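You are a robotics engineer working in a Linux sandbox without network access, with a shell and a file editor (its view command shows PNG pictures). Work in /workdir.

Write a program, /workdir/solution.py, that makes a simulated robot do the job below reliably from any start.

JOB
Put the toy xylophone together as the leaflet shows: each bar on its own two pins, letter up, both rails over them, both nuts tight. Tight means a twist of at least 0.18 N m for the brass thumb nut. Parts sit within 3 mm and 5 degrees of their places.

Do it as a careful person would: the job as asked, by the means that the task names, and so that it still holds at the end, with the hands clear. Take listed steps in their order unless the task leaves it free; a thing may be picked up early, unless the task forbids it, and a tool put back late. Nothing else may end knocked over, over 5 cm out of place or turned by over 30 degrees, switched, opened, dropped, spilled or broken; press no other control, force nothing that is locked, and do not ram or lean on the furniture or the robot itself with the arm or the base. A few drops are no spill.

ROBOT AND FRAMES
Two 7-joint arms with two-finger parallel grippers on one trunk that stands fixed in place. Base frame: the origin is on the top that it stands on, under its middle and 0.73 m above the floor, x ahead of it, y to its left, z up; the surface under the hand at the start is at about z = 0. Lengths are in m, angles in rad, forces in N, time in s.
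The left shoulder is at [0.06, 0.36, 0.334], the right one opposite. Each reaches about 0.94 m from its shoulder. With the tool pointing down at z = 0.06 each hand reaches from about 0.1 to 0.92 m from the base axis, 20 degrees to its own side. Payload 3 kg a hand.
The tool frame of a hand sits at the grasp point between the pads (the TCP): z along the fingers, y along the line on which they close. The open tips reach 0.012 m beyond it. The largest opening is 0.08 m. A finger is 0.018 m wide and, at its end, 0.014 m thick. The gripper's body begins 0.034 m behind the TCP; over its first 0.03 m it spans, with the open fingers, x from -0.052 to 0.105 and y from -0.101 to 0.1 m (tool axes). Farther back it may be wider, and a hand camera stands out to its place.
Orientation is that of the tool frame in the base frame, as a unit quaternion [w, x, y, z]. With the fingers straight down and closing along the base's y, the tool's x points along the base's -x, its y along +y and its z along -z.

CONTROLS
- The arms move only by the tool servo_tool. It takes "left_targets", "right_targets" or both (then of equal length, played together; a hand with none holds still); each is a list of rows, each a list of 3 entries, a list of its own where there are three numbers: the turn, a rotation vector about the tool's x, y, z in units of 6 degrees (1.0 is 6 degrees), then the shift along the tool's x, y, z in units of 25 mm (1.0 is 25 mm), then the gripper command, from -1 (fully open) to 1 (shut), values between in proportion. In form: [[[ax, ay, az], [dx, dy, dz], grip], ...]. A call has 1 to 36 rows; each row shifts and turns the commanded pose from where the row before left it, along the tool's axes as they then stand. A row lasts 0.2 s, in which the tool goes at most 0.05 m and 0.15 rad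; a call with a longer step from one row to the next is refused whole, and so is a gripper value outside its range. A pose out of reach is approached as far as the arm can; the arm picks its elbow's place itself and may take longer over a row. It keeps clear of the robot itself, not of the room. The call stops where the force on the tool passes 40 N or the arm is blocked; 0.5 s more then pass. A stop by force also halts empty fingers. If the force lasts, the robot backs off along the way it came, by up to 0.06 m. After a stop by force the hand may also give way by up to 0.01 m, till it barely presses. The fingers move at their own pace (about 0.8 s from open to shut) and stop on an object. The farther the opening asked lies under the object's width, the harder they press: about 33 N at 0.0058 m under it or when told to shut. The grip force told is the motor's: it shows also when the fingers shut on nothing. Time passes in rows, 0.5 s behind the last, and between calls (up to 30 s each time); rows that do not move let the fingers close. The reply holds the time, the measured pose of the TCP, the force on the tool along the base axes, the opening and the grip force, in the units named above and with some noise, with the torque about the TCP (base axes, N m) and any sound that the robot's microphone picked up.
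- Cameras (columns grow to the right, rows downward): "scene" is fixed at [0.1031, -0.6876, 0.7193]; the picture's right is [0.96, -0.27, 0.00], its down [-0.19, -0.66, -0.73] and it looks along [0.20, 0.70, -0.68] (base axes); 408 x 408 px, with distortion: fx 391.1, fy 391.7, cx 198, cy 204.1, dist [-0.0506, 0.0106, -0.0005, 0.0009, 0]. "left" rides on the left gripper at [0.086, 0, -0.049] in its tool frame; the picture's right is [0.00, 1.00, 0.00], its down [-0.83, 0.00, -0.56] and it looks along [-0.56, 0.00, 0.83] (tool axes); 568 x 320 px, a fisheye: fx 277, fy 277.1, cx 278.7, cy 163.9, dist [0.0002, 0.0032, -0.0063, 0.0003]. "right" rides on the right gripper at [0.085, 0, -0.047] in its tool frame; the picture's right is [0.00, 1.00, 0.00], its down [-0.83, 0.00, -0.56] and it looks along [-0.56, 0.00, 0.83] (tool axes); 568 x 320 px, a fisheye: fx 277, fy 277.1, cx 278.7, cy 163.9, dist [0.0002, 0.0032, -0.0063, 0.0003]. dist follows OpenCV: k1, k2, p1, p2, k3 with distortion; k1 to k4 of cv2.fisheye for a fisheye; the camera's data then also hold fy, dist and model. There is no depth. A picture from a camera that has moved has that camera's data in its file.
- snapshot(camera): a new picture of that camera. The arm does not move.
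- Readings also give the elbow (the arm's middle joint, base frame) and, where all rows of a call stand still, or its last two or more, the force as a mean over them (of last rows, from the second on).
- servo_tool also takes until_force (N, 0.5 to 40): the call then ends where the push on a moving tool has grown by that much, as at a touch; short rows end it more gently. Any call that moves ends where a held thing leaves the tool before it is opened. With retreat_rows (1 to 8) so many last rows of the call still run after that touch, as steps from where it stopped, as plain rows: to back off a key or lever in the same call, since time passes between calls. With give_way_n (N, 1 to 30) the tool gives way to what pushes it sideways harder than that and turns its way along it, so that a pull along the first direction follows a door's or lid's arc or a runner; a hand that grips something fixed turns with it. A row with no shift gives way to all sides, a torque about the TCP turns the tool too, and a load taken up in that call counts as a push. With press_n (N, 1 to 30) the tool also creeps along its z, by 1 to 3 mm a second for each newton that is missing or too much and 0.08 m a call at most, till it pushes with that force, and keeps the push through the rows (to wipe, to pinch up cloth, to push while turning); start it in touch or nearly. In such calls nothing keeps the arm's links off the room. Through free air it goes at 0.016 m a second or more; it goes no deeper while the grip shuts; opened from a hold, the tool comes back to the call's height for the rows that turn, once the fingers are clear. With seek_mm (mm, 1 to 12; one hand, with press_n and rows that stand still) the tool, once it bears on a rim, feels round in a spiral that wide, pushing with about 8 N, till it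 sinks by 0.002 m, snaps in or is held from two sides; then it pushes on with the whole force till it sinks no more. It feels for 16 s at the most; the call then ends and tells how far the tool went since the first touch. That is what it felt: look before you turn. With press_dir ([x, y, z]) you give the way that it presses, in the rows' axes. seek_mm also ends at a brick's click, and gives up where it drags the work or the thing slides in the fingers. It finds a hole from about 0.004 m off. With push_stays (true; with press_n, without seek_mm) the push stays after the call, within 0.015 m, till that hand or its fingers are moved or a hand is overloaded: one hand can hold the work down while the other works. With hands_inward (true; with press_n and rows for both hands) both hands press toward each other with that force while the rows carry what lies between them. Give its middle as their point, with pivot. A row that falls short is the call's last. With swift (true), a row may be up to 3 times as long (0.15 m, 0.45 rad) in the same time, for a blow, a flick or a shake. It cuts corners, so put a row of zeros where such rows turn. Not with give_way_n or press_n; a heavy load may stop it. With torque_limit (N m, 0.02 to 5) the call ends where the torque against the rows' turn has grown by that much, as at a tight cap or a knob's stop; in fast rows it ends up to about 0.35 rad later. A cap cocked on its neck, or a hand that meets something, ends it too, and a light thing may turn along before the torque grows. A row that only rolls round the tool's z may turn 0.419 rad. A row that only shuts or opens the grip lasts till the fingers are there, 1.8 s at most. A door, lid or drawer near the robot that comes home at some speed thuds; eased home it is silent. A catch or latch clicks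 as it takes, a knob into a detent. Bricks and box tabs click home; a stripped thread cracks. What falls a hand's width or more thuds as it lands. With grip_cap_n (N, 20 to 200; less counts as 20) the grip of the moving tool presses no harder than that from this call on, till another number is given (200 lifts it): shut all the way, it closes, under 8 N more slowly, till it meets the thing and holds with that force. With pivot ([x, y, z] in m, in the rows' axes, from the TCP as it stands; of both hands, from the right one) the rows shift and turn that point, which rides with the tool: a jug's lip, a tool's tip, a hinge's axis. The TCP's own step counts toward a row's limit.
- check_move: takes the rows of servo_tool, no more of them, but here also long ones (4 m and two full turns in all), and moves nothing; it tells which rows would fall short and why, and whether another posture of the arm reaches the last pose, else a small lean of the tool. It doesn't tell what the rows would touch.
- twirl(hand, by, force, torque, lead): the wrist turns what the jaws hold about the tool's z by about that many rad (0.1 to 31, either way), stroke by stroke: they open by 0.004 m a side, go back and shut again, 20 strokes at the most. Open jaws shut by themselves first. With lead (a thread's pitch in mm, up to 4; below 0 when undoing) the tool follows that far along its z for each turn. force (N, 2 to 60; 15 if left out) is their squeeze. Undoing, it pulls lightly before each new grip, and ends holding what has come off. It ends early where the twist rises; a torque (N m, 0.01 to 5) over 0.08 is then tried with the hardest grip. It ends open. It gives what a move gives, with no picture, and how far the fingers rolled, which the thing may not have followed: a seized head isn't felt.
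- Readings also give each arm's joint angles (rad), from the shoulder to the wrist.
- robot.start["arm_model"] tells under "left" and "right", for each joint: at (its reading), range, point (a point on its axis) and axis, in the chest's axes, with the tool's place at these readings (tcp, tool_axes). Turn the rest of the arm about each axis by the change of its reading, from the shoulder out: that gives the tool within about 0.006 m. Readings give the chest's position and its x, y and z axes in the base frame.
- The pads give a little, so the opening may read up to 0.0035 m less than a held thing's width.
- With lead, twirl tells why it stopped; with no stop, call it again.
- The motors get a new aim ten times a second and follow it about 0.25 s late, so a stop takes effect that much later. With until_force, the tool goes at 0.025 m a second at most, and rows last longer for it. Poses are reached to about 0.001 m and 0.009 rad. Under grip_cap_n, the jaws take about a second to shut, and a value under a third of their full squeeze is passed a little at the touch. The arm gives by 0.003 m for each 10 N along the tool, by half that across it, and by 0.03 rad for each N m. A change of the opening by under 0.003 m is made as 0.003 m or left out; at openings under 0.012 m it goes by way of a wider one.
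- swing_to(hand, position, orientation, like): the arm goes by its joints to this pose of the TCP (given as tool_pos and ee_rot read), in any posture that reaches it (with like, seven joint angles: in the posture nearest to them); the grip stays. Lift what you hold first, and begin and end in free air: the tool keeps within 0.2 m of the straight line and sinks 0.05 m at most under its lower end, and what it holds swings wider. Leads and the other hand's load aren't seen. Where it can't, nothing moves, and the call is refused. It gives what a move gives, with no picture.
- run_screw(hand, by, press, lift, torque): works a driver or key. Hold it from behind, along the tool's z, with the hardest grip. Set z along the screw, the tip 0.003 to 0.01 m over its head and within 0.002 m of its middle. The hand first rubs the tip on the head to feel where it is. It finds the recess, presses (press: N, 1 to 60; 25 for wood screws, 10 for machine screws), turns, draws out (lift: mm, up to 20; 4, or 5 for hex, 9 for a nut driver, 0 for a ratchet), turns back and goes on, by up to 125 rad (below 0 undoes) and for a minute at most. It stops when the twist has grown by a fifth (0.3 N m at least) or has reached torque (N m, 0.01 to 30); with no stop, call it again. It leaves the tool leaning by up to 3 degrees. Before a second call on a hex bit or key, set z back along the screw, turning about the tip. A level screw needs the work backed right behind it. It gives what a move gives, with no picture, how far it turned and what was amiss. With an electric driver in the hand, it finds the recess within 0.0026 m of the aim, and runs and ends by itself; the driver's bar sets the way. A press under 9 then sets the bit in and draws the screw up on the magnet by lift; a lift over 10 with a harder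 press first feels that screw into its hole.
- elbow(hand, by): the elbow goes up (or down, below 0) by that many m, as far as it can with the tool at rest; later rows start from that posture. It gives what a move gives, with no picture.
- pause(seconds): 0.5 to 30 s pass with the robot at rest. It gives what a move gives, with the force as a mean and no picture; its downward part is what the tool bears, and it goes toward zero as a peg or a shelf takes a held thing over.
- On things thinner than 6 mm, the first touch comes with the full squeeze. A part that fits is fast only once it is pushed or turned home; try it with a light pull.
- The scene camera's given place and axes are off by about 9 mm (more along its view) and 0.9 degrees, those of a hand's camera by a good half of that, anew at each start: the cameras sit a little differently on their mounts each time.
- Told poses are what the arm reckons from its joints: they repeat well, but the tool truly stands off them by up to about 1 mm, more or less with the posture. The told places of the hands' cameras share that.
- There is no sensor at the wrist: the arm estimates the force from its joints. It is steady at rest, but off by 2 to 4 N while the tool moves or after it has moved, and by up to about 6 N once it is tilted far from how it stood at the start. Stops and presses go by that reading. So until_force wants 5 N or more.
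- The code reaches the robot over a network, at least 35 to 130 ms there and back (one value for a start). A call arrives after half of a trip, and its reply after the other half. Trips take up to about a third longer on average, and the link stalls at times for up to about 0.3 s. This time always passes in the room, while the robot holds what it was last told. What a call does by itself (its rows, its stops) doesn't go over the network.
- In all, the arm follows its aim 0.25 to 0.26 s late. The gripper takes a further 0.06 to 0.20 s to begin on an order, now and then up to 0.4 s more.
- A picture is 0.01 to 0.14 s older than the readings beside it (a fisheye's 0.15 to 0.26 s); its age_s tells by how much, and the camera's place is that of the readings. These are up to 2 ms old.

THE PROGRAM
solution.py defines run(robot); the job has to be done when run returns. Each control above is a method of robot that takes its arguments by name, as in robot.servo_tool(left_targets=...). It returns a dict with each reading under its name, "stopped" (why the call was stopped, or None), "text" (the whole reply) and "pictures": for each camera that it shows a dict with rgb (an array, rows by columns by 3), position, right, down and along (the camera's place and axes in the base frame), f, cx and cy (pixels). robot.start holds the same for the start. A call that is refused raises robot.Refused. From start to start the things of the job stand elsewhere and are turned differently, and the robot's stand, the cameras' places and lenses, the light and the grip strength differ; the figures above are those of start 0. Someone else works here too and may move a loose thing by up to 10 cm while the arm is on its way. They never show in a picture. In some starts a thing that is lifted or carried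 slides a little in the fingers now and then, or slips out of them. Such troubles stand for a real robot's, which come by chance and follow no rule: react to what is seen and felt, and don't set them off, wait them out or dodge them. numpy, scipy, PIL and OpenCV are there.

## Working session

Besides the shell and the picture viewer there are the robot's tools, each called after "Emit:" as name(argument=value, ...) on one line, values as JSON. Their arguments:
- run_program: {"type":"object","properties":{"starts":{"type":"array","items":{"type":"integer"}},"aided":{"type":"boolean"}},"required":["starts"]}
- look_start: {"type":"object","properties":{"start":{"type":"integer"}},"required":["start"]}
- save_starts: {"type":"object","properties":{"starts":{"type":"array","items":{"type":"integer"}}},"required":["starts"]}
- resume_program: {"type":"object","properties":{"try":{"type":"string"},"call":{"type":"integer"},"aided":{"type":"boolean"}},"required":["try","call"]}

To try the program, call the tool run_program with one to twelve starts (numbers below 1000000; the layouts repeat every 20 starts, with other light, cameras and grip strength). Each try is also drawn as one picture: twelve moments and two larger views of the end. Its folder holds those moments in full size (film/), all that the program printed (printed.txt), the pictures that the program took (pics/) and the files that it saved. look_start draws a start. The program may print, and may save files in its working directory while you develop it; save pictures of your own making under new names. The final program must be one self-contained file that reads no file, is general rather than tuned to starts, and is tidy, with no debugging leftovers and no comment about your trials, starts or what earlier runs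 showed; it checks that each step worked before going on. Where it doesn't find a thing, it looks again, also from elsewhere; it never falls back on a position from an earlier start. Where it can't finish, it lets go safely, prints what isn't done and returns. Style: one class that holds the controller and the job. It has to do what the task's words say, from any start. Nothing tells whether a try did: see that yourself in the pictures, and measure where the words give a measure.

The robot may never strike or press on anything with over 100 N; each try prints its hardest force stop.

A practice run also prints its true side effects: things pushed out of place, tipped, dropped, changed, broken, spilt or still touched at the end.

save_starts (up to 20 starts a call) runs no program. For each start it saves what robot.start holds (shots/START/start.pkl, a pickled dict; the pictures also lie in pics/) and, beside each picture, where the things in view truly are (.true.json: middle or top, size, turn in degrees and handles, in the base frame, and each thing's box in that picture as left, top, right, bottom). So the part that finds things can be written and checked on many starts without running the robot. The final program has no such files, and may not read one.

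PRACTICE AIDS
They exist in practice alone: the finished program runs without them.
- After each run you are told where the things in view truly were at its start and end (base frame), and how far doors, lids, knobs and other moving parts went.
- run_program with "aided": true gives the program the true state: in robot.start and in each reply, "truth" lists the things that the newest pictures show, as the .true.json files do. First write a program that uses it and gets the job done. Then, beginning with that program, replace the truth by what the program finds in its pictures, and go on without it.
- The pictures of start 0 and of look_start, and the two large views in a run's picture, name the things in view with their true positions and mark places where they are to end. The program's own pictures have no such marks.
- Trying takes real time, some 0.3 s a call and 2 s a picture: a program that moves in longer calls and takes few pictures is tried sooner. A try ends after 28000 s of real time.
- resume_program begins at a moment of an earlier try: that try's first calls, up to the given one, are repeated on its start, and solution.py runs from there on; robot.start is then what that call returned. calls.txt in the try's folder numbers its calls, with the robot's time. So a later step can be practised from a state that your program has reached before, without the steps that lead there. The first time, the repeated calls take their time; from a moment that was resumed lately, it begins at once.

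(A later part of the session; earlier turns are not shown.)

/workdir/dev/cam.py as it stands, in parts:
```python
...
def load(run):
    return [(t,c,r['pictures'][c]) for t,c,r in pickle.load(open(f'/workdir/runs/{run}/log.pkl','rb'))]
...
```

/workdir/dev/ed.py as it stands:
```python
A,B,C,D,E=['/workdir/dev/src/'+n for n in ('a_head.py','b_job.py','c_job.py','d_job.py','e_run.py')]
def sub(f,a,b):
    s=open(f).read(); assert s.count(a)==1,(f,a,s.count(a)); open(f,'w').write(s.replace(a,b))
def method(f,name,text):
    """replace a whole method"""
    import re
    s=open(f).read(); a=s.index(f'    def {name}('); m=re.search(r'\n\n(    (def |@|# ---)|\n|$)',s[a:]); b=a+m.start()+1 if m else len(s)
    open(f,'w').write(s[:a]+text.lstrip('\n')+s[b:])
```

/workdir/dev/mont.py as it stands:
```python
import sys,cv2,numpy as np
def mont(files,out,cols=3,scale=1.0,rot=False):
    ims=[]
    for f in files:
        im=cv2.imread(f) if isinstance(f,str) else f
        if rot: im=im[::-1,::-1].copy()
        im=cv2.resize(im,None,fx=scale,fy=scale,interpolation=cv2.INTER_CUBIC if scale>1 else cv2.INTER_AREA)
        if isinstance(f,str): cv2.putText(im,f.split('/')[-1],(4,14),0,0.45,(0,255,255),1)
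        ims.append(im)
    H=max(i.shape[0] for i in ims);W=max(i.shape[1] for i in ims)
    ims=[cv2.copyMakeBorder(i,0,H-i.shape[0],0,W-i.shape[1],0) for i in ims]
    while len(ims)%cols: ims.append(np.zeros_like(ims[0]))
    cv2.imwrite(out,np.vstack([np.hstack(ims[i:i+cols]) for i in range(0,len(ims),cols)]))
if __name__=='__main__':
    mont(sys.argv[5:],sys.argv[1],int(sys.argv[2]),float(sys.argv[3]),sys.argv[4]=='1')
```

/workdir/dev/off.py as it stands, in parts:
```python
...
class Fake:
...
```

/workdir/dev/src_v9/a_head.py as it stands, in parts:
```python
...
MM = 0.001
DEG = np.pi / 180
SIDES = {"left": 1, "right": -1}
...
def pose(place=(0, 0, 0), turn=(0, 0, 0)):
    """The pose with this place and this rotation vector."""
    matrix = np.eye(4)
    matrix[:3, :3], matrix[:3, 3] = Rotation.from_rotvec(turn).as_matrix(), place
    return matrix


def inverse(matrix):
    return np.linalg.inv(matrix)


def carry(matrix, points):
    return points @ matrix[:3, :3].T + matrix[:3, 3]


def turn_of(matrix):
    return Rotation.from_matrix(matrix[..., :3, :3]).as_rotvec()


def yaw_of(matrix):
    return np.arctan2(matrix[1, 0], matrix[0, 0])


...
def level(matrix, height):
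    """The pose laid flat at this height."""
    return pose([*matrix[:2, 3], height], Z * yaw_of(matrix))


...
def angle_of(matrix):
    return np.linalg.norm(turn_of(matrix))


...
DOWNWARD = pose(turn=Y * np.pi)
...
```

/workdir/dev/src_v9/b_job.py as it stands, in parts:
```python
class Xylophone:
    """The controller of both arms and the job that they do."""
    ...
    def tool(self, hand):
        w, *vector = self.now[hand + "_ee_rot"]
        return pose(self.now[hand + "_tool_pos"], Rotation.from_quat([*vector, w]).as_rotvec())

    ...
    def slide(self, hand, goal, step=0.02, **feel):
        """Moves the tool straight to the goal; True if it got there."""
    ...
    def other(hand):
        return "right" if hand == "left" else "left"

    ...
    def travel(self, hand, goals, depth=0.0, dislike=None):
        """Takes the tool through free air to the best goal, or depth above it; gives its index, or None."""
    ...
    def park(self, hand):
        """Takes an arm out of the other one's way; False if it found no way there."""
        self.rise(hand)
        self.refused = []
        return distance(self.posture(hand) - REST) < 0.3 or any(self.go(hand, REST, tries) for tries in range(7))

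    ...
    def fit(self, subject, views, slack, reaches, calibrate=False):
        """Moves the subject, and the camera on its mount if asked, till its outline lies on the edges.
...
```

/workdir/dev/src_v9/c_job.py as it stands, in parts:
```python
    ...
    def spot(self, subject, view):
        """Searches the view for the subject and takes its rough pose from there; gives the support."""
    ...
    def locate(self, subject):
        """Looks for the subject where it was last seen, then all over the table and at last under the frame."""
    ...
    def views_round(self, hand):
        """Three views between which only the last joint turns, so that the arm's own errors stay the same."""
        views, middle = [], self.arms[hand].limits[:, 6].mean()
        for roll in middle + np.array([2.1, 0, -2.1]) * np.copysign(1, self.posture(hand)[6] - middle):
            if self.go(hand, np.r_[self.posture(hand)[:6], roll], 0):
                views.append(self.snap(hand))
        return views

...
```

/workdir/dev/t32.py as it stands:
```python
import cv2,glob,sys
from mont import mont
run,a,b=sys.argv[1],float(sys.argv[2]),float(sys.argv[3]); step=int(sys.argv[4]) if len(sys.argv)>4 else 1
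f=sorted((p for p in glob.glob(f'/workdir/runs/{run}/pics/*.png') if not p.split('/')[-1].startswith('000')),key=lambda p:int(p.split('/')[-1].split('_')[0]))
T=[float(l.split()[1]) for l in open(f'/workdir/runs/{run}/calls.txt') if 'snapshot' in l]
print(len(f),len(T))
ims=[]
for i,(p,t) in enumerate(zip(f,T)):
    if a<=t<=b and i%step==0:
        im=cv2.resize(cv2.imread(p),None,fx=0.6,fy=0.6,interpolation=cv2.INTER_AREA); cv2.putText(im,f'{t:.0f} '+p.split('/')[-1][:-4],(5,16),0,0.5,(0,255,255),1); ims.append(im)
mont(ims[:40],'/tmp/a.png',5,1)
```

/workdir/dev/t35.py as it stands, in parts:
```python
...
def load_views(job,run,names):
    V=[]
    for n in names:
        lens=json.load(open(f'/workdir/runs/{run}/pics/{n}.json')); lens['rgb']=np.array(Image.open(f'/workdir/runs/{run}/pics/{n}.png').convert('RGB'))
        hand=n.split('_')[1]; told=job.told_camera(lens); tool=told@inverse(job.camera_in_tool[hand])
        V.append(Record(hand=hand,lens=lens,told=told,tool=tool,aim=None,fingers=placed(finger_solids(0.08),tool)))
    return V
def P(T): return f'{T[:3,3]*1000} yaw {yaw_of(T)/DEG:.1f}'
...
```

```bash
cd /workdir/dev; cat ed.py; python3 - <<'E'
from ed import *
method(C,'calibrate','''    def fit_mount(self, hand, views, middle):
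        """Places the camera on its mount so that the views agree on the frame; False if they don't.

        Each view alone sees the frame off by the camera's shift, which gives a first guess of that.
        """
        rates, seen = [], []
        for view in views:
            view.aim = middle
            if self.spot(self.frame, view) > 0.55:
                rates.append(np.c_[-view.told[:3, :3], X, Y])
                seen.append(self.frame.pose)
        if len(seen) < 4:
            return False
        shift, place = np.split(np.linalg.lstsq(np.vstack(rates), np.ravel(np.array(seen)[:, :3, 3]), None)[0], [3])
        self.mount[hand], self.frame.pose = pose(shift), pose([*place, 0], Z * yaw_of(seen[0]))
        return self.fit(self.frame, views, (8, 8, 0.1, 0.1, 0.1, 3), (22, 18, 15, 12, 10, 7, 5, 5, 4, 3, 3), True) > 0.6

    def calibrate(self, hand):
        """Finds how the hand's camera sits on its mount, from views round two places over the frame."""
        for _ in range(3):
            self.park(self.other(hand))
            frame, views = level(self.frame.pose, 0), []
            ends = sorted((carry(frame, np.array([x, 0, 0])) for x in (-0.05, 0.05)), key=lambda end: end[0])
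            if self.travel(hand, [pose(ends[0] + 0.17 * Z, Z * yaw) @ DOWNWARD for yaw in range(6)]) is not None:
                views += self.views_round(hand)
                self.slide(hand, pose(ends[1] + 0.13 * Z, turn_of(self.tool(hand))))
                views += self.views_round(hand)
            if self.fit_mount(hand, views, frame[:3, 3]):
                return
            self.mount[hand], self.frame.pose = np.eye(4), frame
            self.locate(self.frame)
        raise RuntimeError(f"the {hand} camera's pictures don't agree with the frame")
''')
E
diff src/c_job.py src_v9/c_job.py
cat > t38.py <<'E'
from t35 import *
import sys
st=pickle.load(open('/workdir/shots/112/start.pkl','rb'))
job=Xylophone(Fake(st)); rng=np.random.default_rng(int(sys.argv[1]))
big=(42,36,30,26,22,18,15,12,10,7,5,5,4,3,3)
for run in sys.argv[2:]:
  allnames=sorted((os.path.basename(p)[:-4] for p in glob.glob(f'/workdir/runs/{run}/pics/*.png') if int(os.path.basename(p).split('_')[0]) in range(1,70)),key=lambda n:int(n.split('_')[0]))
  A=load_views(job,run,allnames[:13]); job.mount={h:np.eye(4) for h in SIDES}
  A[0].aim=np.array([0.36,0.01,0.02]); job.spot(job.frame,A[0]); F=level(job.frame.pose,0)
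  for V in (A[1:7],A[7:13]):
    if len(V)<6 or any(v.hand!=V[0].hand for v in V): print(run,'mixed'); continue
    h=V[0].hand; job.frame.pose=F
    s=job.fit(job.frame,V,(8,8,0.1,0.1,0.1,3),big,calibrate=True); M=job.mount[h]; F=job.frame.pose
    true=[v.told@M for v in V]; out=[]
    for size in (0,25):
        a=rng.uniform(0,2*np.pi); E=pose(np.array([np.cos(a),np.sin(a),rng.normal(0,0.5)])*size*MM,rng.normal(0,0.8,3)*DEG) if size else M
        for v,t in zip(V,true): v.told=t@inverse(E)
        job.mount[h]=np.eye(4); t=time.process_time(); ok=job.fit_mount(h,V,F[:3,3]); D=inverse(E)@job.mount[h]
        out.append(f'{size} {ok} dF {np.linalg.norm(job.frame.pose[:3,3]-F[:3,3])*1000:.2f} dM {np.linalg.norm(D[:3,3])*1000:.2f} {angle_of(D)/DEG:.2f} cpu {time.process_time()-t:.0f}')
    print(run,h,round(s,2),M[:3,3]*1000,out,flush=True)
E
export OMP_NUM_THREADS=1 OPENBLAS_NUM_THREADS=1; ls ../runs | grep "^03[6-9]\|^040"
(timeout 560 python3 t38.py 1 045_start110 045_start111 045_start112 045_start113 045_start114 045_start41 > /tmp/o1 2>&1 &  timeout 560 python3 t38.py 2 045_start115 045_start116 045_start117 045_start118 045_start119 > /tmp/o2 2>&1; wait); cat /tmp/o1 /tmp/o2
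```

```text
A,B,C,D,E=['/workdir/dev/src/'+n for n in ('a_head.py','b_job.py','c_job.py','d_job.py','e_run.py')]
def sub(f,a,b):
    s=open(f).read(); assert s.count(a)==1,(f,a,s.count(a)); open(f,'w').write(s.replace(a,b))
def method(f,name,text):
    """replace a whole method"""
    import re
    s=open(f).read(); a=s.index(f'    def {name}('); m=re.search(r'\n\n(    (def |@|# ---)|\n|$)',s[a:]); b=a+m.start()+1 if m else len(s)
    open(f,'w').write(s[:a]+text.lstrip('\n')+s[b:])
84,100d83
<     def fit_mount(self, hand, views, middle):
<         """Places the camera on its mount so that the views agree on the frame; False if they don't.
< 
<         Each view alone sees the frame off by the camera's shift, which gives a first guess of that.
<         """
<         rates, seen = [], []
<         for view in views:
<             view.aim = middle
<             if self.spot(self.frame, view) > 0.55:
<                 rates.append(np.c_[-view.told[:3, :3], X, Y])
<                 seen.append(self.frame.pose)
<         if len(seen) < 4:
<             return False
<         shift, place = np.split(np.linalg.lstsq(np.vstack(rates), np.ravel(np.array(seen)[:, :3, 3]), None)[0], [3])
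<         self.mount[hand], self.frame.pose = pose(shift), pose([*place, 0], Z * yaw_of(seen[0]))
<         return self.fit(self.frame, views, (8, 8, 0.1, 0.1, 0.1, 3), (22, 18, 15, 12, 10, 7, 5, 5, 4, 3, 3), True) > 0.6
< 
102a86
>         self.park(self.other(hand))
104d87
<             self.park(self.other(hand))
111c94,96
<             if self.fit_mount(hand, views, frame[:3, 3]):
---
>             self.frame.pose, self.mount[hand] = frame, np.eye(4)
>             if len(views) > 3 and self.fit(self.frame, views, (8, 8, 0.1, 0.1, 0.1, 3),
>                                            (18, 15, 12, 10, 7, 5, 5, 4, 3, 3), calibrate=True) > 0.6:
113c98
<             self.mount[hand], self.frame.pose = np.eye(4), frame
---
>             self.mount[hand] = np.eye(4)
036_start101
036_start41
037_start41
038_start41
039_start41
040_start41
045_start110 left 0.9 [2.33 1.48 7.08] ['0 True dF 0.00 dM 0.02 0.01 cpu 9', '25 True dF 0.01 dM 0.18 0.05 cpu 9']
045_start110 right 0.9 [-9.17  0.75 -3.  ] ['0 True dF 0.00 dM 0.08 0.02 cpu 9', '25 True dF 0.00 dM 0.06 0.02 cpu 8']
045_start111 left 0.89 [-4.13 -2.72 -6.75] ['0 True dF 0.00 dM 0.04 0.01 cpu 8', '25 True dF 0.01 dM 0.28 0.08 cpu 8']
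045_start111 right 0.93 [ 2.41 -1.04 -6.33] ['0 True dF 0.01 dM 0.01 0.00 cpu 9', '25 True dF 0.00 dM 0.21 0.06 cpu 12']
045_start112 left 0.88 [ 1.25 12.96 -0.32] ['0 True dF 0.01 dM 0.18 0.05 cpu 11', '25 True dF 0.01 dM 0.21 0.05 cpu 9']
045_start112 mixed
045_start113 left 0.88 [ 0.17 -0.07  5.6 ] ['0 True dF 0.00 dM 0.03 0.01 cpu 10', '25 True dF 0.03 dM 0.62 0.18 cpu 9']
045_start113 right 0.86 [-1.64  2.29 -3.74] ['0 True dF 0.00 dM 0.01 0.00 cpu 10', '25 True dF 0.01 dM 0.24 0.07 cpu 9']
045_start114 left 0.9 [-6.67  1.09  3.06] ['0 True dF 0.00 dM 0.04 0.01 cpu 9', '25 True dF 0.00 dM 0.08 0.02 cpu 9']
045_start114 right 0.91 [-2.3   1.76  5.58] ['0 True dF 0.01 dM 0.04 0.01 cpu 10', '25 True dF 0.01 dM 0.12 0.04 cpu 8']
045_start41 left 0.88 [ 0.78 -0.31 -1.49] ['0 True dF 0.00 dM 0.00 0.00 cpu 9', '25 True dF 0.00 dM 0.16 0.05 cpu 10']
045_start41 right 0.86 [-2.58 -3.54 13.42] ['0 True dF 0.00 dM 0.04 0.01 cpu 9', '25 True dF 0.00 dM 0.13 0.04 cpu 10']
045_start115 left 0.91 [-0.14 -1.68 -9.16] ['0 True dF 0.00 dM 0.01 0.00 cpu 10', '25 False dF 59.26 dM 25.53 2.59 cpu 12']
045_start115 right 0.9 [-6.58  3.03 -7.38] ['0 True dF 0.01 dM 0.06 0.02 cpu 9', '25 True dF 0.01 dM 0.17 0.04 cpu 8']
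045_start116 left 0.91 [ 1.28  3.23 -3.45] ['0 True dF 0.00 dM 0.05 0.01 cpu 9', '25 True dF 0.00 dM 0.08 0.03 cpu 8']
045_start116 right 0.92 [-4.52 -0.92 -4.5 ] ['0 True dF 0.01 dM 0.03 0.01 cpu 9', '25 True dF 0.01 dM 0.09 0.03 cpu 10']
045_start117 left 0.92 [-0.97  3.51  0.34] ['0 True dF 0.00 dM 0.02 0.01 cpu 9', '25 True dF 0.00 dM 0.46 0.13 cpu 12']
045_start117 right 0.88 [0.72 2.35 2.13] ['0 True dF 0.01 dM 0.05 0.01 cpu 9', '25 True dF 0.04 dM 0.09 0.02 cpu 11']
045_start118 left 0.9 [-3.49  0.79 -1.21] ['0 True dF 0.00 dM 0.03 0.01 cpu 10', '25 True dF 0.01 dM 0.13 0.04 cpu 10']
045_start118 right 0.89 [0.66 3.45 2.36] ['0 True dF 0.01 dM 0.01 0.00 cpu 10', '25 True dF 0.01 dM 0.18 0.06 cpu 10']
045_start119 left 0.89 [ 2.6   1.36 -3.91] ['0 True dF 0.00 dM 0.01 0.00 cpu 10', '25 True dF 0.02 dM 0.43 0.12 cpu 10']
045_start119 right 0.9 [ -0.2  -11.3   -4.34] ['0 True dF 0.00 dM 0.07 0.02 cpu 10', '25 True dF 0.00 dM 0.16 0.04 cpu 13']
```

```bash
cd /workdir/dev; cat > t39.py <<'E'
from t35 import *
import sys
st=pickle.load(open('/workdir/shots/112/start.pkl','rb'))
job=Xylophone(Fake(st)); rng=np.random.default_rng(2)
big=(42,36,30,26,22,18,15,12,10,7,5,5,4,3,3)
run='045_start115'
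allnames=sorted((os.path.basename(p)[:-4] for p in glob.glob(f'/workdir/runs/{run}/pics/*.png') if int(os.path.basename(p).split('_')[0]) in range(1,70)),key=lambda n:int(n.split('_')[0]))
A=load_views(job,run,allnames[:13]); A[0].aim=np.array([0.36,0.01,0.02]); job.spot(job.frame,A[0]); F=level(job.frame.pose,0)
V=A[1:7]; h='left'; job.frame.pose=F
s=job.fit(job.frame,V,(8,8,0.1,0.1,0.1,3),big,calibrate=True); M=job.mount[h]; F=job.frame.pose; print(P(F))
true=[v.told@M for v in V]
for size in (0,25):
    a=rng.uniform(0,2*np.pi); E=pose(np.array([np.cos(a),np.sin(a),rng.normal(0,0.5)])*size*MM,rng.normal(0,0.8,3)*DEG) if size else M
    print(E[:3,3]*1000,turn_of(E)/DEG)
    for v,t in zip(V,true): v.told=t@inverse(E)
    job.mount[h]=np.eye(4)
    for v in V: v.aim=F[:3,3]; print(round(job.spot(job.frame,v),2),P(job.frame.pose))
E
python3 t39.py; ls ../runs | tr '\n' ' '
```

```text
[324.37  26.78  -0.  ] yaw 8.4
[-0.14 -1.68 -9.16] [-0.47 -0.06 -0.11]
0.85 [328.7   28.84  -7.23] yaw 8.3
0.89 [324.29  22.2   -7.13] yaw 8.4
0.92 [320.29  29.22  -7.21] yaw 8.3
0.89 [319.94  29.24  -7.53] yaw 8.4
0.91 [324.26  21.92  -7.46] yaw 8.4
0.91 [328.66  29.49  -6.92] yaw 8.3
[-7.5  23.85 -5.16] [-1.95  1.44  0.92]
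0.84 [301.41  17.42 -21.27] yaw 8.3
0.19 [352.65   6.2    8.25] yaw -171.1
0.23 [360.    -0.31   1.78] yaw -177.1
0.33 [342.8    7.22 -12.64] yaw 9.5
0.14 [361.28  -0.1   -0.34] yaw -172.3
0.17 [335.66  84.93  -1.77] yaw -172.2
002_start7 003_start0 004_start0 005_start0 006_start1 006_start11 006_start15 006_start5 006_start6 006_start7 007_start11 008_start2 009_start2 010_start2 011_start11 011_start15 011_start5 011_start7 012_start15 012_start5 012_start7 012_start8 013_start11 013_start15 013_start5 013_start8 014_start11 015_start8 016_start8 017_start8 018_start8 019_start8 020_start11 020_start15 020_start5 020_start8 021_start5 022_start11 023_start11 024_start11 025_start0 025_start1 025_start2 025_start3 025_start4 025_start6 025_start7 025_start8 026_start1 026_start10 026_start12 026_start9 027_start1 027_start12 027_start13 027_start14 027_start16 027_start17 027_start18 027_start19 028_start12 029_start1 029_start12 029_start3 029_start6 030_start1 030_start12 030_start3 030_start6 031_start1 032_start0 032_start1 032_start12 032_start8 033_start20 033_start21 033_start25 033_start26 033_start27 033_start28 033_start32 033_start35 034_start21 034_start32 034_start52 035_start100 035_start101 035_start102 035_start103 035_start104 035_start105 035_start106 035_start107 035_start108 035_start109 036_start101 036_start41 037_start41 038_start41 039_start41 040_start41 041_start41 042_start41 043_start101 044_start101 045_start110 045_start111 045_start112 045_start113 045_start114 045_start115 045_start116 045_start117 045_start118 045_start119 045_start41 
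```

```bash
cd /workdir/dev; python3 - <<'E'
from ed import *
sub(C,'''        shift, place = np.split(np.linalg.lstsq(np.vstack(rates), np.ravel(np.array(seen)[:, :3, 3]), None)[0], [3])
        self.mount[hand], self.frame.pose = pose(shift), pose([*place, 0], Z * yaw_of(seen[0]))
        return self.fit(self.frame, views, (8, 8, 0.1, 0.1, 0.1, 3), (22, 18, 15, 12, 10, 7, 5, 5, 4, 3, 3), True) > 0.6
''','''        *shift, x, y = np.linalg.lstsq(np.vstack(rates), np.array(seen)[:, :3, 3].ravel(), rcond=None)[0]
        self.mount[hand], self.frame.pose = pose(shift), pose([x, y, 0], Z * yaw_of(seen[0]))
        return self.fit(self.frame, views, (8, 8, 0.1, 0.1, 0.1, 3),
                        (22, 18, 15, 12, 10, 7, 5, 5, 4, 3, 3), calibrate=True) > 0.6
''')
E
sed -e 's/for size in (0,25)/for size in (0,)/' t38.py > t40.py
export OMP_NUM_THREADS=1 OPENBLAS_NUM_THREADS=1
(nohup python3 t40.py 1 $(ls ../runs | grep "^035\|^033\|^034") > /tmp/o1 2>&1 &)
python3 - <<'E'
import re
for r in ('113','116'):
    L=[l.split() for l in open(f'/workdir/runs/045_start{r}/calls.txt')]
    print(r,len(L),L[-1])
E
cat sum2.py; ls ../runs/045_start113 ../runs/045_start113/film
```

```text
113 727 ['727', '1089.2', 's', 'servo_tool']
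116 1242 ['1242', '1950.3', 's', 'swing_to']
import sys,re
for run in sys.argv[1:]:
    print('==',run); line=''; L=open(f'/workdir/runs/{run}/out.txt').read().split('\n'); truth=''; fits=[]
    for i,l in enumerate(L):
        t=l.strip()
        if t.startswith('TRUTH'): truth=t
        if t.startswith('fit#'): fits.append(t)
        if l.startswith('>put_on'): print(line) if line else 0; line=f'{i} '+t.split()[1]+':'
        elif l.startswith('>inspect'): line+=' |inspect'
        elif t.startswith('>measure'): fits=[]; who=t.split()[1]
        elif t.startswith('<measure'):
            b=max(fits,key=lambda x:float(re.search(r' (\d\.\d\d) ',x).group(1))) if fits else ''
            tr=[x for x in eval(truth[6:]) if x[0]!='frame'] if truth else []
            m=re.search(r' (\d\.\d\d) \[([^\]]*)\]',b); p=[float(v) for v in m.group(2).split()] if m else [0,0,0]
            e=lambda x:sum((a*1000-c)**2 for a,c in zip(x[1],p))**.5
            tr=min(tr,key=e) if tr else None
            line+=f" M{'' if 'True' in t else '-FAIL'}@{i}({m.group(1) if m else ''}"+(f' z{tr[1][2]*1000:.0f} t{tr[2]} e{e(tr):.0f})' if tr else ')')
        elif t.startswith('<pick'): line+=' pick'+('-FAIL' if 'None' in t else '')
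        elif t.startswith('<place'): line+=' placed' if 'True' in t else ''
        elif t=='<topple True': line+=' TOPPLE'
        elif t.startswith('>set_down') and l[0]==' ': line+=' SETDOWN'
        elif t.startswith('<lower False'): line+=' lower-FAIL'
        elif t.startswith('>turn_over'): line+=' TURN'
        elif t.startswith('>locate'): line+=' LOCATE-'+t.split()[1]
        elif t.startswith('>tighten'): line+=' tighten'
        elif t.startswith('DROPPED'): line+=' DROP'
        elif 'held thing left' in t and t.startswith('STOP'): line+=' (slip)'
        elif t.startswith('STOP') and 'torque' not in t and 'as much as' not in t: line+=f' [{t[5:70]}]'
        elif t.startswith('MOVED xylo'): line+=' {'+t.split()[2]+'}'
        elif t.startswith(('UNFIN','Traceback')) or 'Error' in t: line+=' '+t
    print(line)
../runs/045_start113:
calls.txt
film
film.png
pics
printed.txt
solution.py

../runs/045_start113/film:
00_0s.png
01_38s.png
02_76s.png
03_136s.png
04_194s.png
05_269s.png
06_374s.png
07_512s.png
08_668s.png
09_825s.png
10_970s.png
11_1089s.png
```

View /workdir/runs/045_start113/film.png

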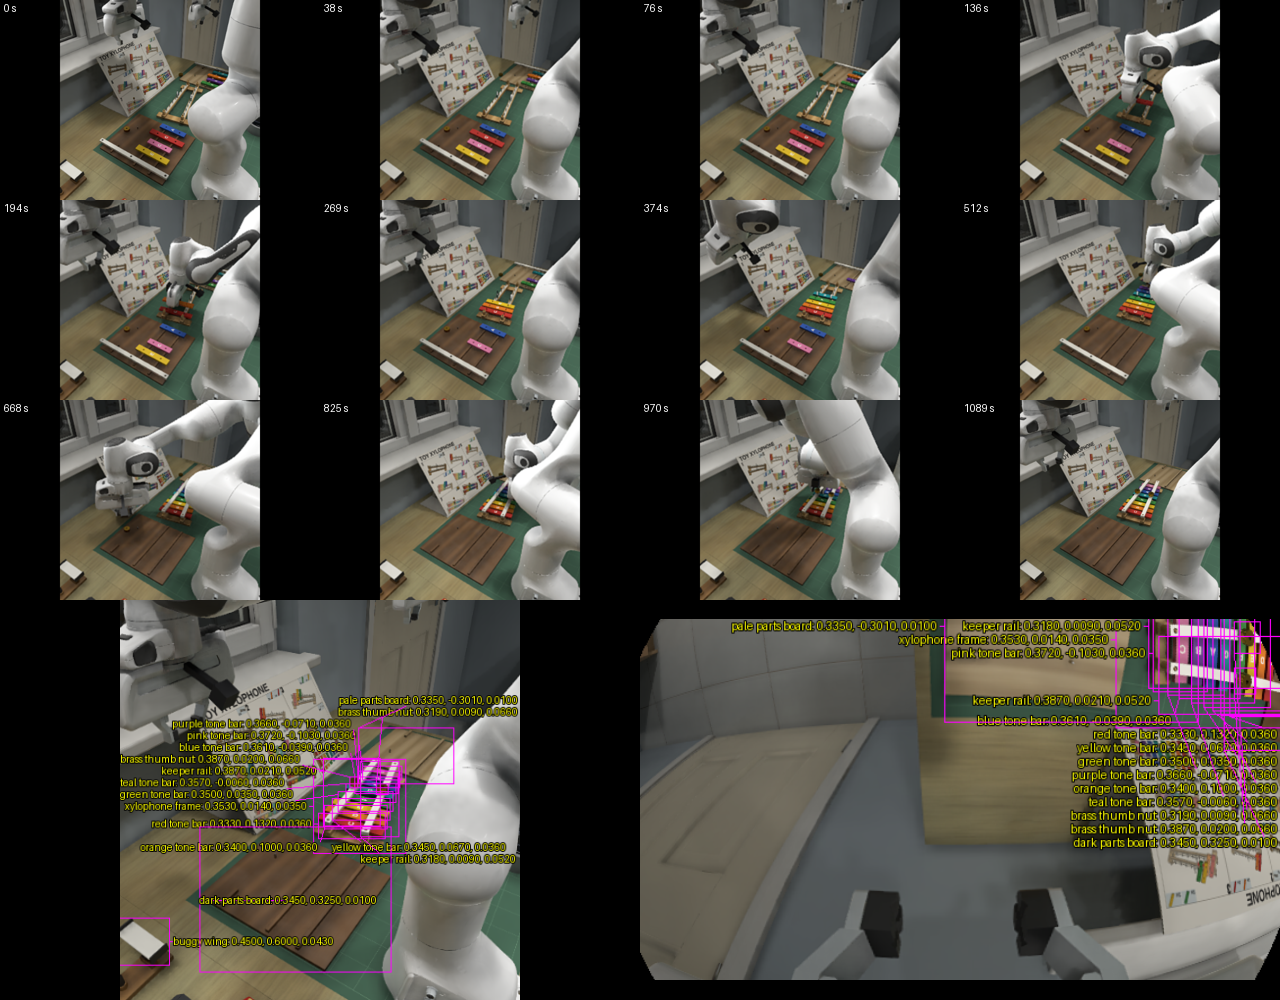

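```bash
cd /workdir/dev; cat > t41.py <<'E'
import cv2,glob,sys
from mont import mont
ims=[]
for run in sorted(glob.glob(f'/workdir/runs/{sys.argv[1]}_*')):
    f=sorted(glob.glob(run+'/pics/*.png'),key=lambda p:int(p.split('/')[-1].split('_')[0]))[-1]
    im=cv2.imread(f); cv2.putText(im,run.split('/')[-1]+' '+f.split('/')[-1],(5,16),0,0.5,(0,255,255),1); ims.append(im)
mont(ims,'/tmp/b.png',3,1)
E
python3 t41.py 045; python3 t32.py 045_start116 100 1000 3
```

```text
218 218
```

View /tmp/b.png

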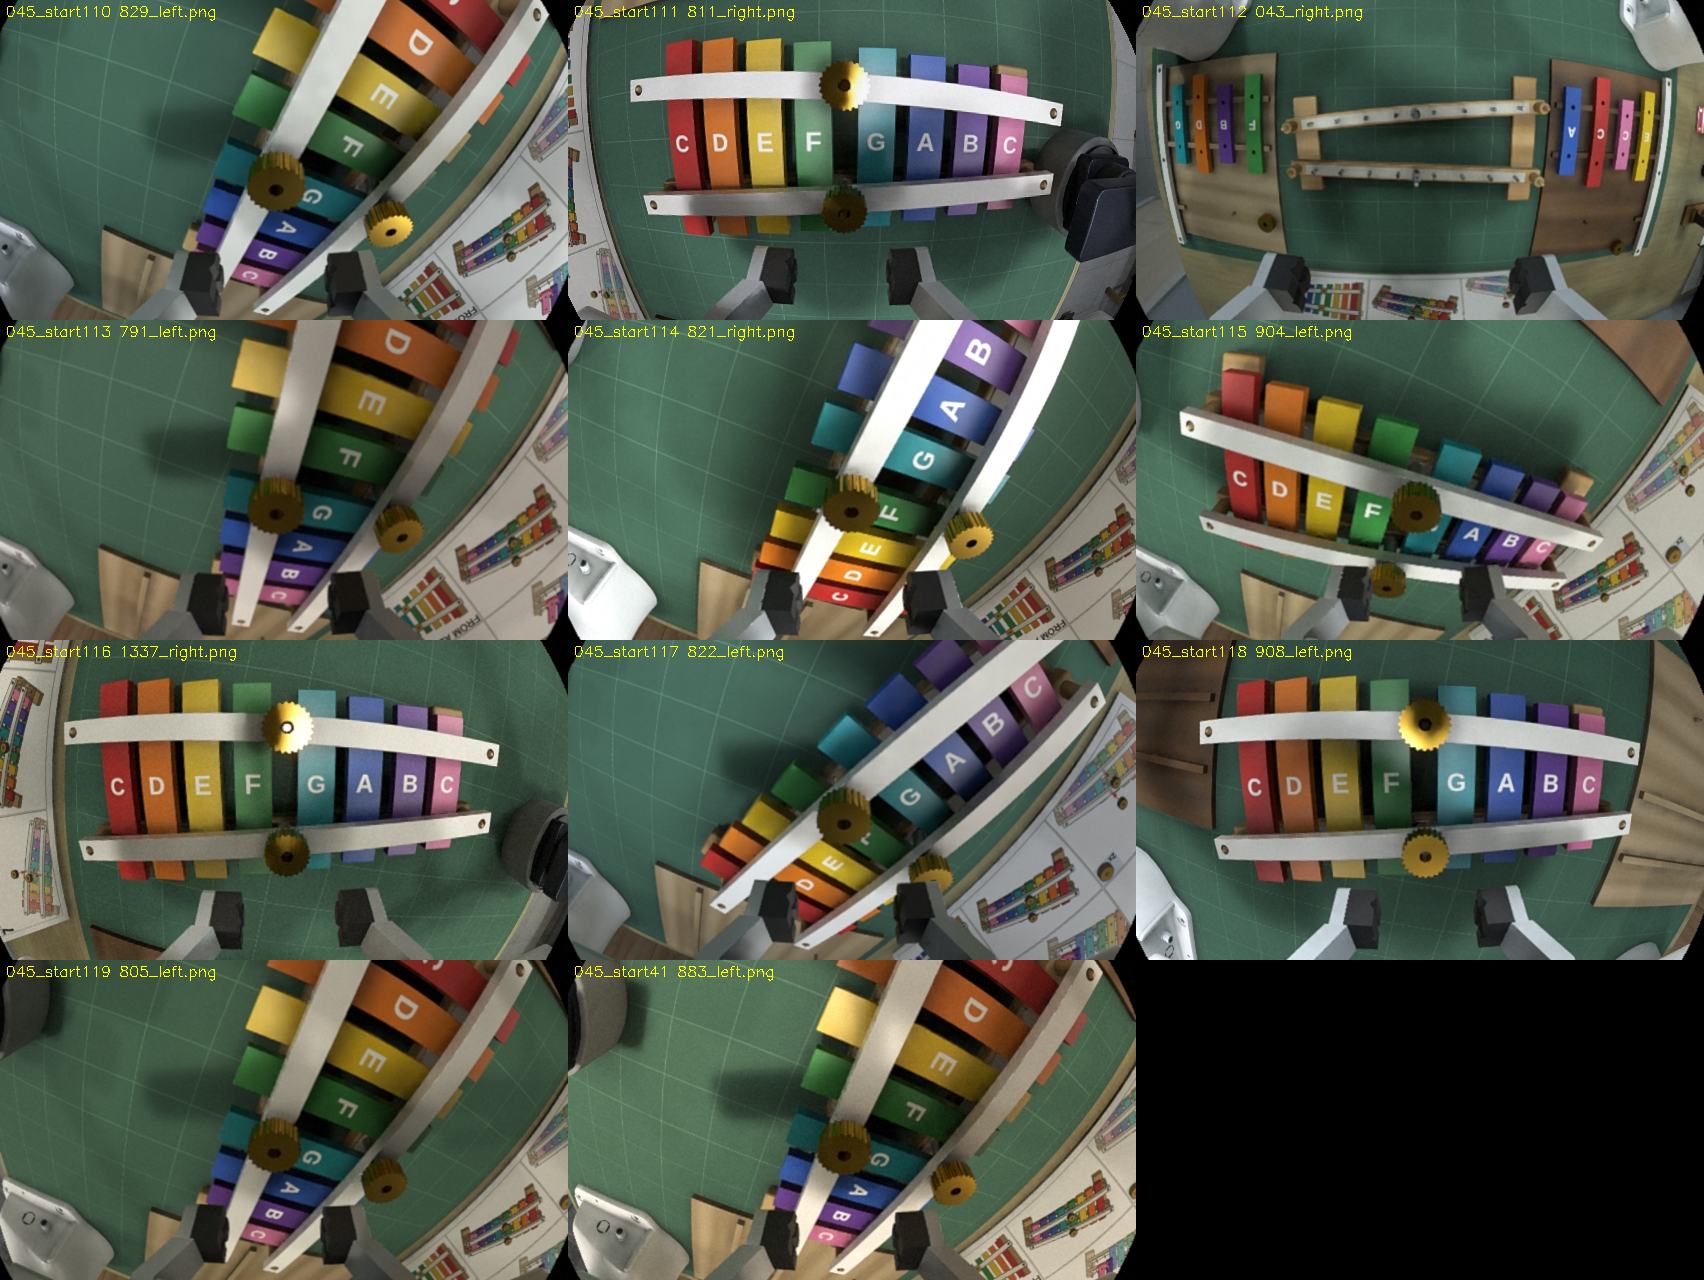

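View /tmp/a.png

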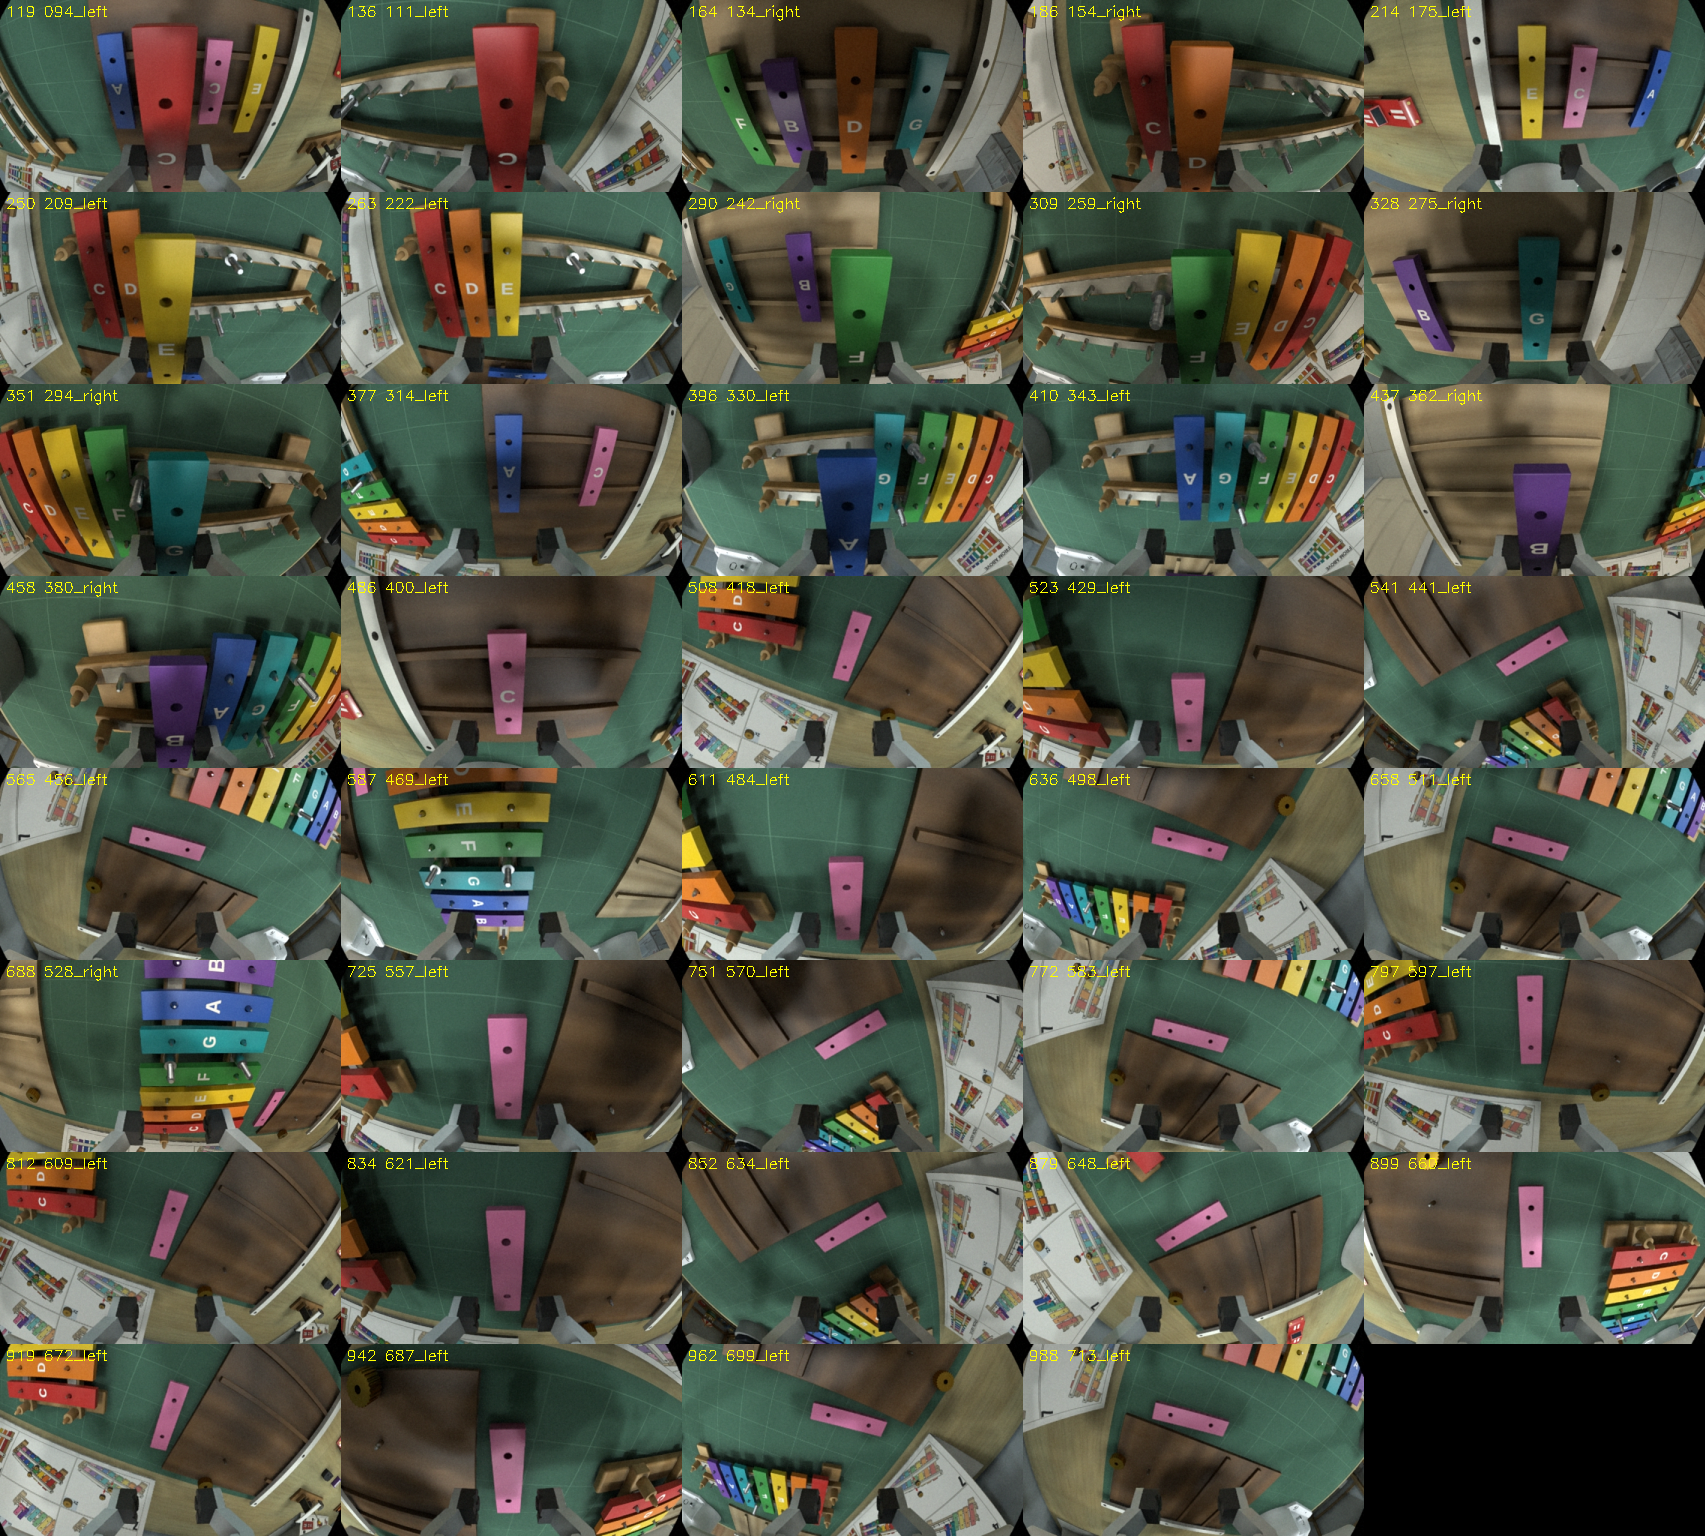

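```bash
cd /workdir/dev; python3 t32.py 045_start116 985 1500 2; awk '$2>495 && $2<660' ../runs/045_start116/calls.txt | awk '{printf "%s:%s:%s ", $1,$2,substr($4,1,3)}'; grep -n "def side_grips" -A40 src/a_head.py; grep -n "def hand_points" -A22 src/a_head.py; grep -n "BOARD_TOP" src/*.py; grep -n "def settled" -A16 src/a_head.py
```

```text
218 218
354:496.9:swi 355:498.3:swi 356:499.9:swi 357:501.1:ser 358:503.6:swi 359:504.7:pau 360:504.7:sna 361:506.9:swi 362:507.9:pau 363:508.0:sna 364:511.4:swi 365:512.5:pau 366:512.5:sna 367:518.1:swi 368:519.0:ser 369:520.1:pau 370:520.2:sna 371:522.0:ser 372:523.0:pau 373:523.1:sna 374:525.6:ser 375:527.8:ser 376:530.4:swi 377:531.4:pau 378:531.5:sna 379:533.7:swi 380:534.7:pau 381:534.8:sna 382:537.7:swi 383:540.1:swi 384:541.2:pau 385:541.2:sna 386:547.9:swi 387:549.7:swi 388:551.6:swi 389:552.3:ser 390:553.4:pau 391:553.5:sna 392:555.3:ser 393:556.3:pau 394:556.4:sna 395:558.9:ser 396:561.0:ser 397:564.1:swi 398:565.1:pau 399:565.2:sna 400:569.0:swi 401:572.3:swi 402:573.4:pau 403:573.5:sna 404:575.6:swi 405:576.7:pau 406:576.7:sna 407:582.2:ser 408:584.3:swi 409:586.1:swi 410:587.2:pau 411:587.2:sna 412:590.3:ser 413:592.9:ser 414:595.0:ser 415:596.3:ser 416:597.7:ser 417:598.8:pau 418:598.8:sna 419:603.2:swi 420:605.8:swi 421:606.6:ser 422:607.7:pau 423:607.7:sna 424:609.5:ser 425:610.6:pau 426:610.6:sna 427:613.2:ser 428:615.5:ser 429:619.8:swi 430:623.5:swi 431:624.6:pau 432:624.6:sna 433:628.5:swi 434:631.8:swi 435:632.8:pau 436:632.9:sna 437:635.1:swi 438:636.1:pau 439:636.2:sna 440:644.2:swi 441:645.0:ser 442:646.0:pau 443:646.1:sna 444:647.9:ser 445:649.0:pau 446:649.0:sna 447:651.5:ser 448:653.6:ser 449:656.6:swi 450:657.7:pau 451:657.7:sna 224:def side_grips(part):
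225-    """Grips on a bar or a rail as (tool's pose in its axes, width, dislike): square to it, and more upright."""
226-    up, half, rail = part.pose[2, :3], part.solids[0].half, part.kind == "rail"
227-    plumb, slope = np.arctan2(-up[1], up[2]), np.arcsin(up[0])
228-    square, shares = np.round(plumb / (np.pi / 2)) * np.pi / 2, np.linspace(-0.9, 0.9, 15)
229-    lean = abs(plumb - square)
230-    for askew, pitch in product([0, *np.arange(lean, 16 * DEG, -12 * DEG)], {0, slope * (abs(slope) > 16 * DEG)}):
231-        rolled = pose(turn=X * (square + np.copysign(askew, plumb - square)))
232-        corners = np.abs(carry(inverse(rolled), half * [[0, 1, 1], [0, 1, -1]]))
233-        top, (_, across, widest_at) = corners[:, 2].max(), corners[corners[:, 1].argmax()]
234-        bite = min(top + widest_at + 3 * MM, 20 * MM) if askew else BITE
235-        deepest = 4.5 * MM if rail and square == askew == 0 else 0
236-        for along, deeper in product(shares * np.abs(shares) ** 0.5 * half[0], {0, deepest}):
237-            grip = rolled @ pose([along, 0, top - bite - deeper], Y * pitch) @ pose(TIP * Z) @ DOWNWARD
238-            yield grip, 2 * across, (abs(along) / (0.01 if rail else 0.02) + 5 * (abs(along) > 0.045)
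239-                                     + (deeper < deepest) + 3 * (askew + abs(pitch))
240-                                     + 6 * max(0, lean - askew - 20 * DEG))
241-
242-
243-def nut_grips(nut):
244-    """Grips on a nut as (tool's pose in its axes, width, dislike): on its head's rim or, if need be, by its ends."""
245-    up, head, width = nut.pose[2, :3], pose(3 * MM * Z), 2 * nut.solids[0].half[0]
246-    high_side, from_head = np.arctan2(up[1], up[0]), inverse(head) @ top_grip(nut)
247-    if abs(up[2]) > 0.96:
248-        tips = (nut.pose @ head)[2, 3] + from_head[2, 3] - TIP
249-        from_head = raised(from_head, max(0, (BOARD_TOP + 1.5) * MM - tips) * (up[2] > 0))
250-        slants = [(side, np.pi * (up[2] < 0) + lean, 7 * abs(lean))
251-                  for side, lean in product(np.arange(0, 180, 45) * DEG, (0, -25 * DEG, 25 * DEG))]
252-    else:
253-        slants = [(high_side + aside, tilt_of(nut.pose) - lean, abs(tilt_of(nut.pose) - lean) + 0.5 * abs(aside))
254-                  for lean, aside in product(np.arange(-10, 41, 5) * DEG, np.arange(-24, 25, 12) * DEG)]
255-    for side, slant, dislike in slants:
256-        yield pose(turn=Z * side) @ head @ pose(turn=Y * slant) @ from_head, width, dislike
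257-    if abs(up[2]) < 0.2:
258-        yield pose(turn=Z * high_side) @ pose(turn=Y * np.pi / 2) @ pose(turn=Z * np.pi / 2) @ from_head, 18 * MM, 2.5
259-
260-
261-def hand_points(opening):
262-    """Points on and between the finger tips' ends, and on the rest of the hand's underside, in the tool's axes."""
263-    tips = grid(np.linspace(-9, 9, 7) * MM, np.linspace(-1, 1, 24) * (opening / 2 + 14 * MM), TIP)
264-    backs = grid(np.linspace(-8, 8, 3) * MM, np.array([-1, 1]) * (opening / 2 + 19 * MM), -14 * MM)
261:def hand_points(opening):
262-    """Points on and between the finger tips' ends, and on the rest of the hand's underside, in the tool's axes."""
263-    tips = grid(np.linspace(-9, 9, 7) * MM, np.linspace(-1, 1, 24) * (opening / 2 + 14 * MM), TIP)
264-    backs = grid(np.linspace(-8, 8, 3) * MM, np.array([-1, 1]) * (opening / 2 + 19 * MM), -14 * MM)
265-    body = grid(np.linspace(-0.03, 0.03, 9), np.linspace(-0.1, 0.1, 28), -0.034)
266-    camera = grid(np.linspace(-0.052, 0.105, 22), np.linspace(-0.025, 0.025, 8), -0.034)
267-    return tips.reshape(-1, 3), np.vstack([points.reshape(-1, 3) for points in (backs, body, camera)])
268-
269-
270-def lowest_point(solids):
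271-    """The height of the lowest point of some boxes and drums."""
272-    drops = [s.half[0] * np.hypot(*s.pose[2, :2]) + s.half[2] * abs(s.pose[2, 2]) if s.kind == "drum"
273-             else np.abs(s.pose[2, :3]) @ s.half for s in solids]
274-    return min(s.pose[2, 3] - drop for s, drop in zip(solids, drops))
275-
276-
277-def placed(solids, matrix, **changes):
278-    return [Record(**{**vars(s), "pose": matrix @ s.pose, **changes}) for s in solids]
279-
280-
281-def grown(solids, by):
282-    return [Record(**{**vars(s), "half": s.half + by}) for s in solids]
283-
src/a_head.py:39:BOARD_TOP, PEG_TOP = 8.0, 30.0      # of the boards on which the parts come
src/a_head.py:249:        from_head = raised(from_head, max(0, (BOARD_TOP + 1.5) * MM - tips) * (up[2] > 0))
src/c_job.py:225:        if shift and lowest_point(placed(part.solids[:2], part.pose)) < (BOARD_TOP + 4) * MM:
210:def settled(part):
211-    """The part's pose without a lean so slight that it is more likely a flaw of the measurement."""
212-    up = part.pose[2, :3]
213-    if part.kind == "nut":
214-        return part.pose if abs(up[2]) < np.cos(8 * DEG) else pose(part.pose[:3, 3], X * np.pi * (up[2] < 0))
215-    lean = (np.arctan2(-up[1], up[2]) + np.pi / 4) % (np.pi / 2) - np.pi / 4
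216-    return part.pose @ pose(turn=X * lean * (abs(lean) < 5 * DEG))
217-
218-
219-def top_grip(part, along=0.0):
220-    """The tool's pose, in the part's axes, in which it holds the upright part from above."""
221-    return pose([along, 0, 9 * MM + TIP - NUT_BITE if part.kind == "nut" else 4.5 * MM + TIP - BITE]) @ DOWNWARD
222-
223-
224-def side_grips(part):
225-    """Grips on a bar or a rail as (tool's pose in its axes, width, dislike): square to it, and more upright."""
226-    up, half, rail = part.pose[2, :3], part.solids[0].half, part.kind == "rail"
```

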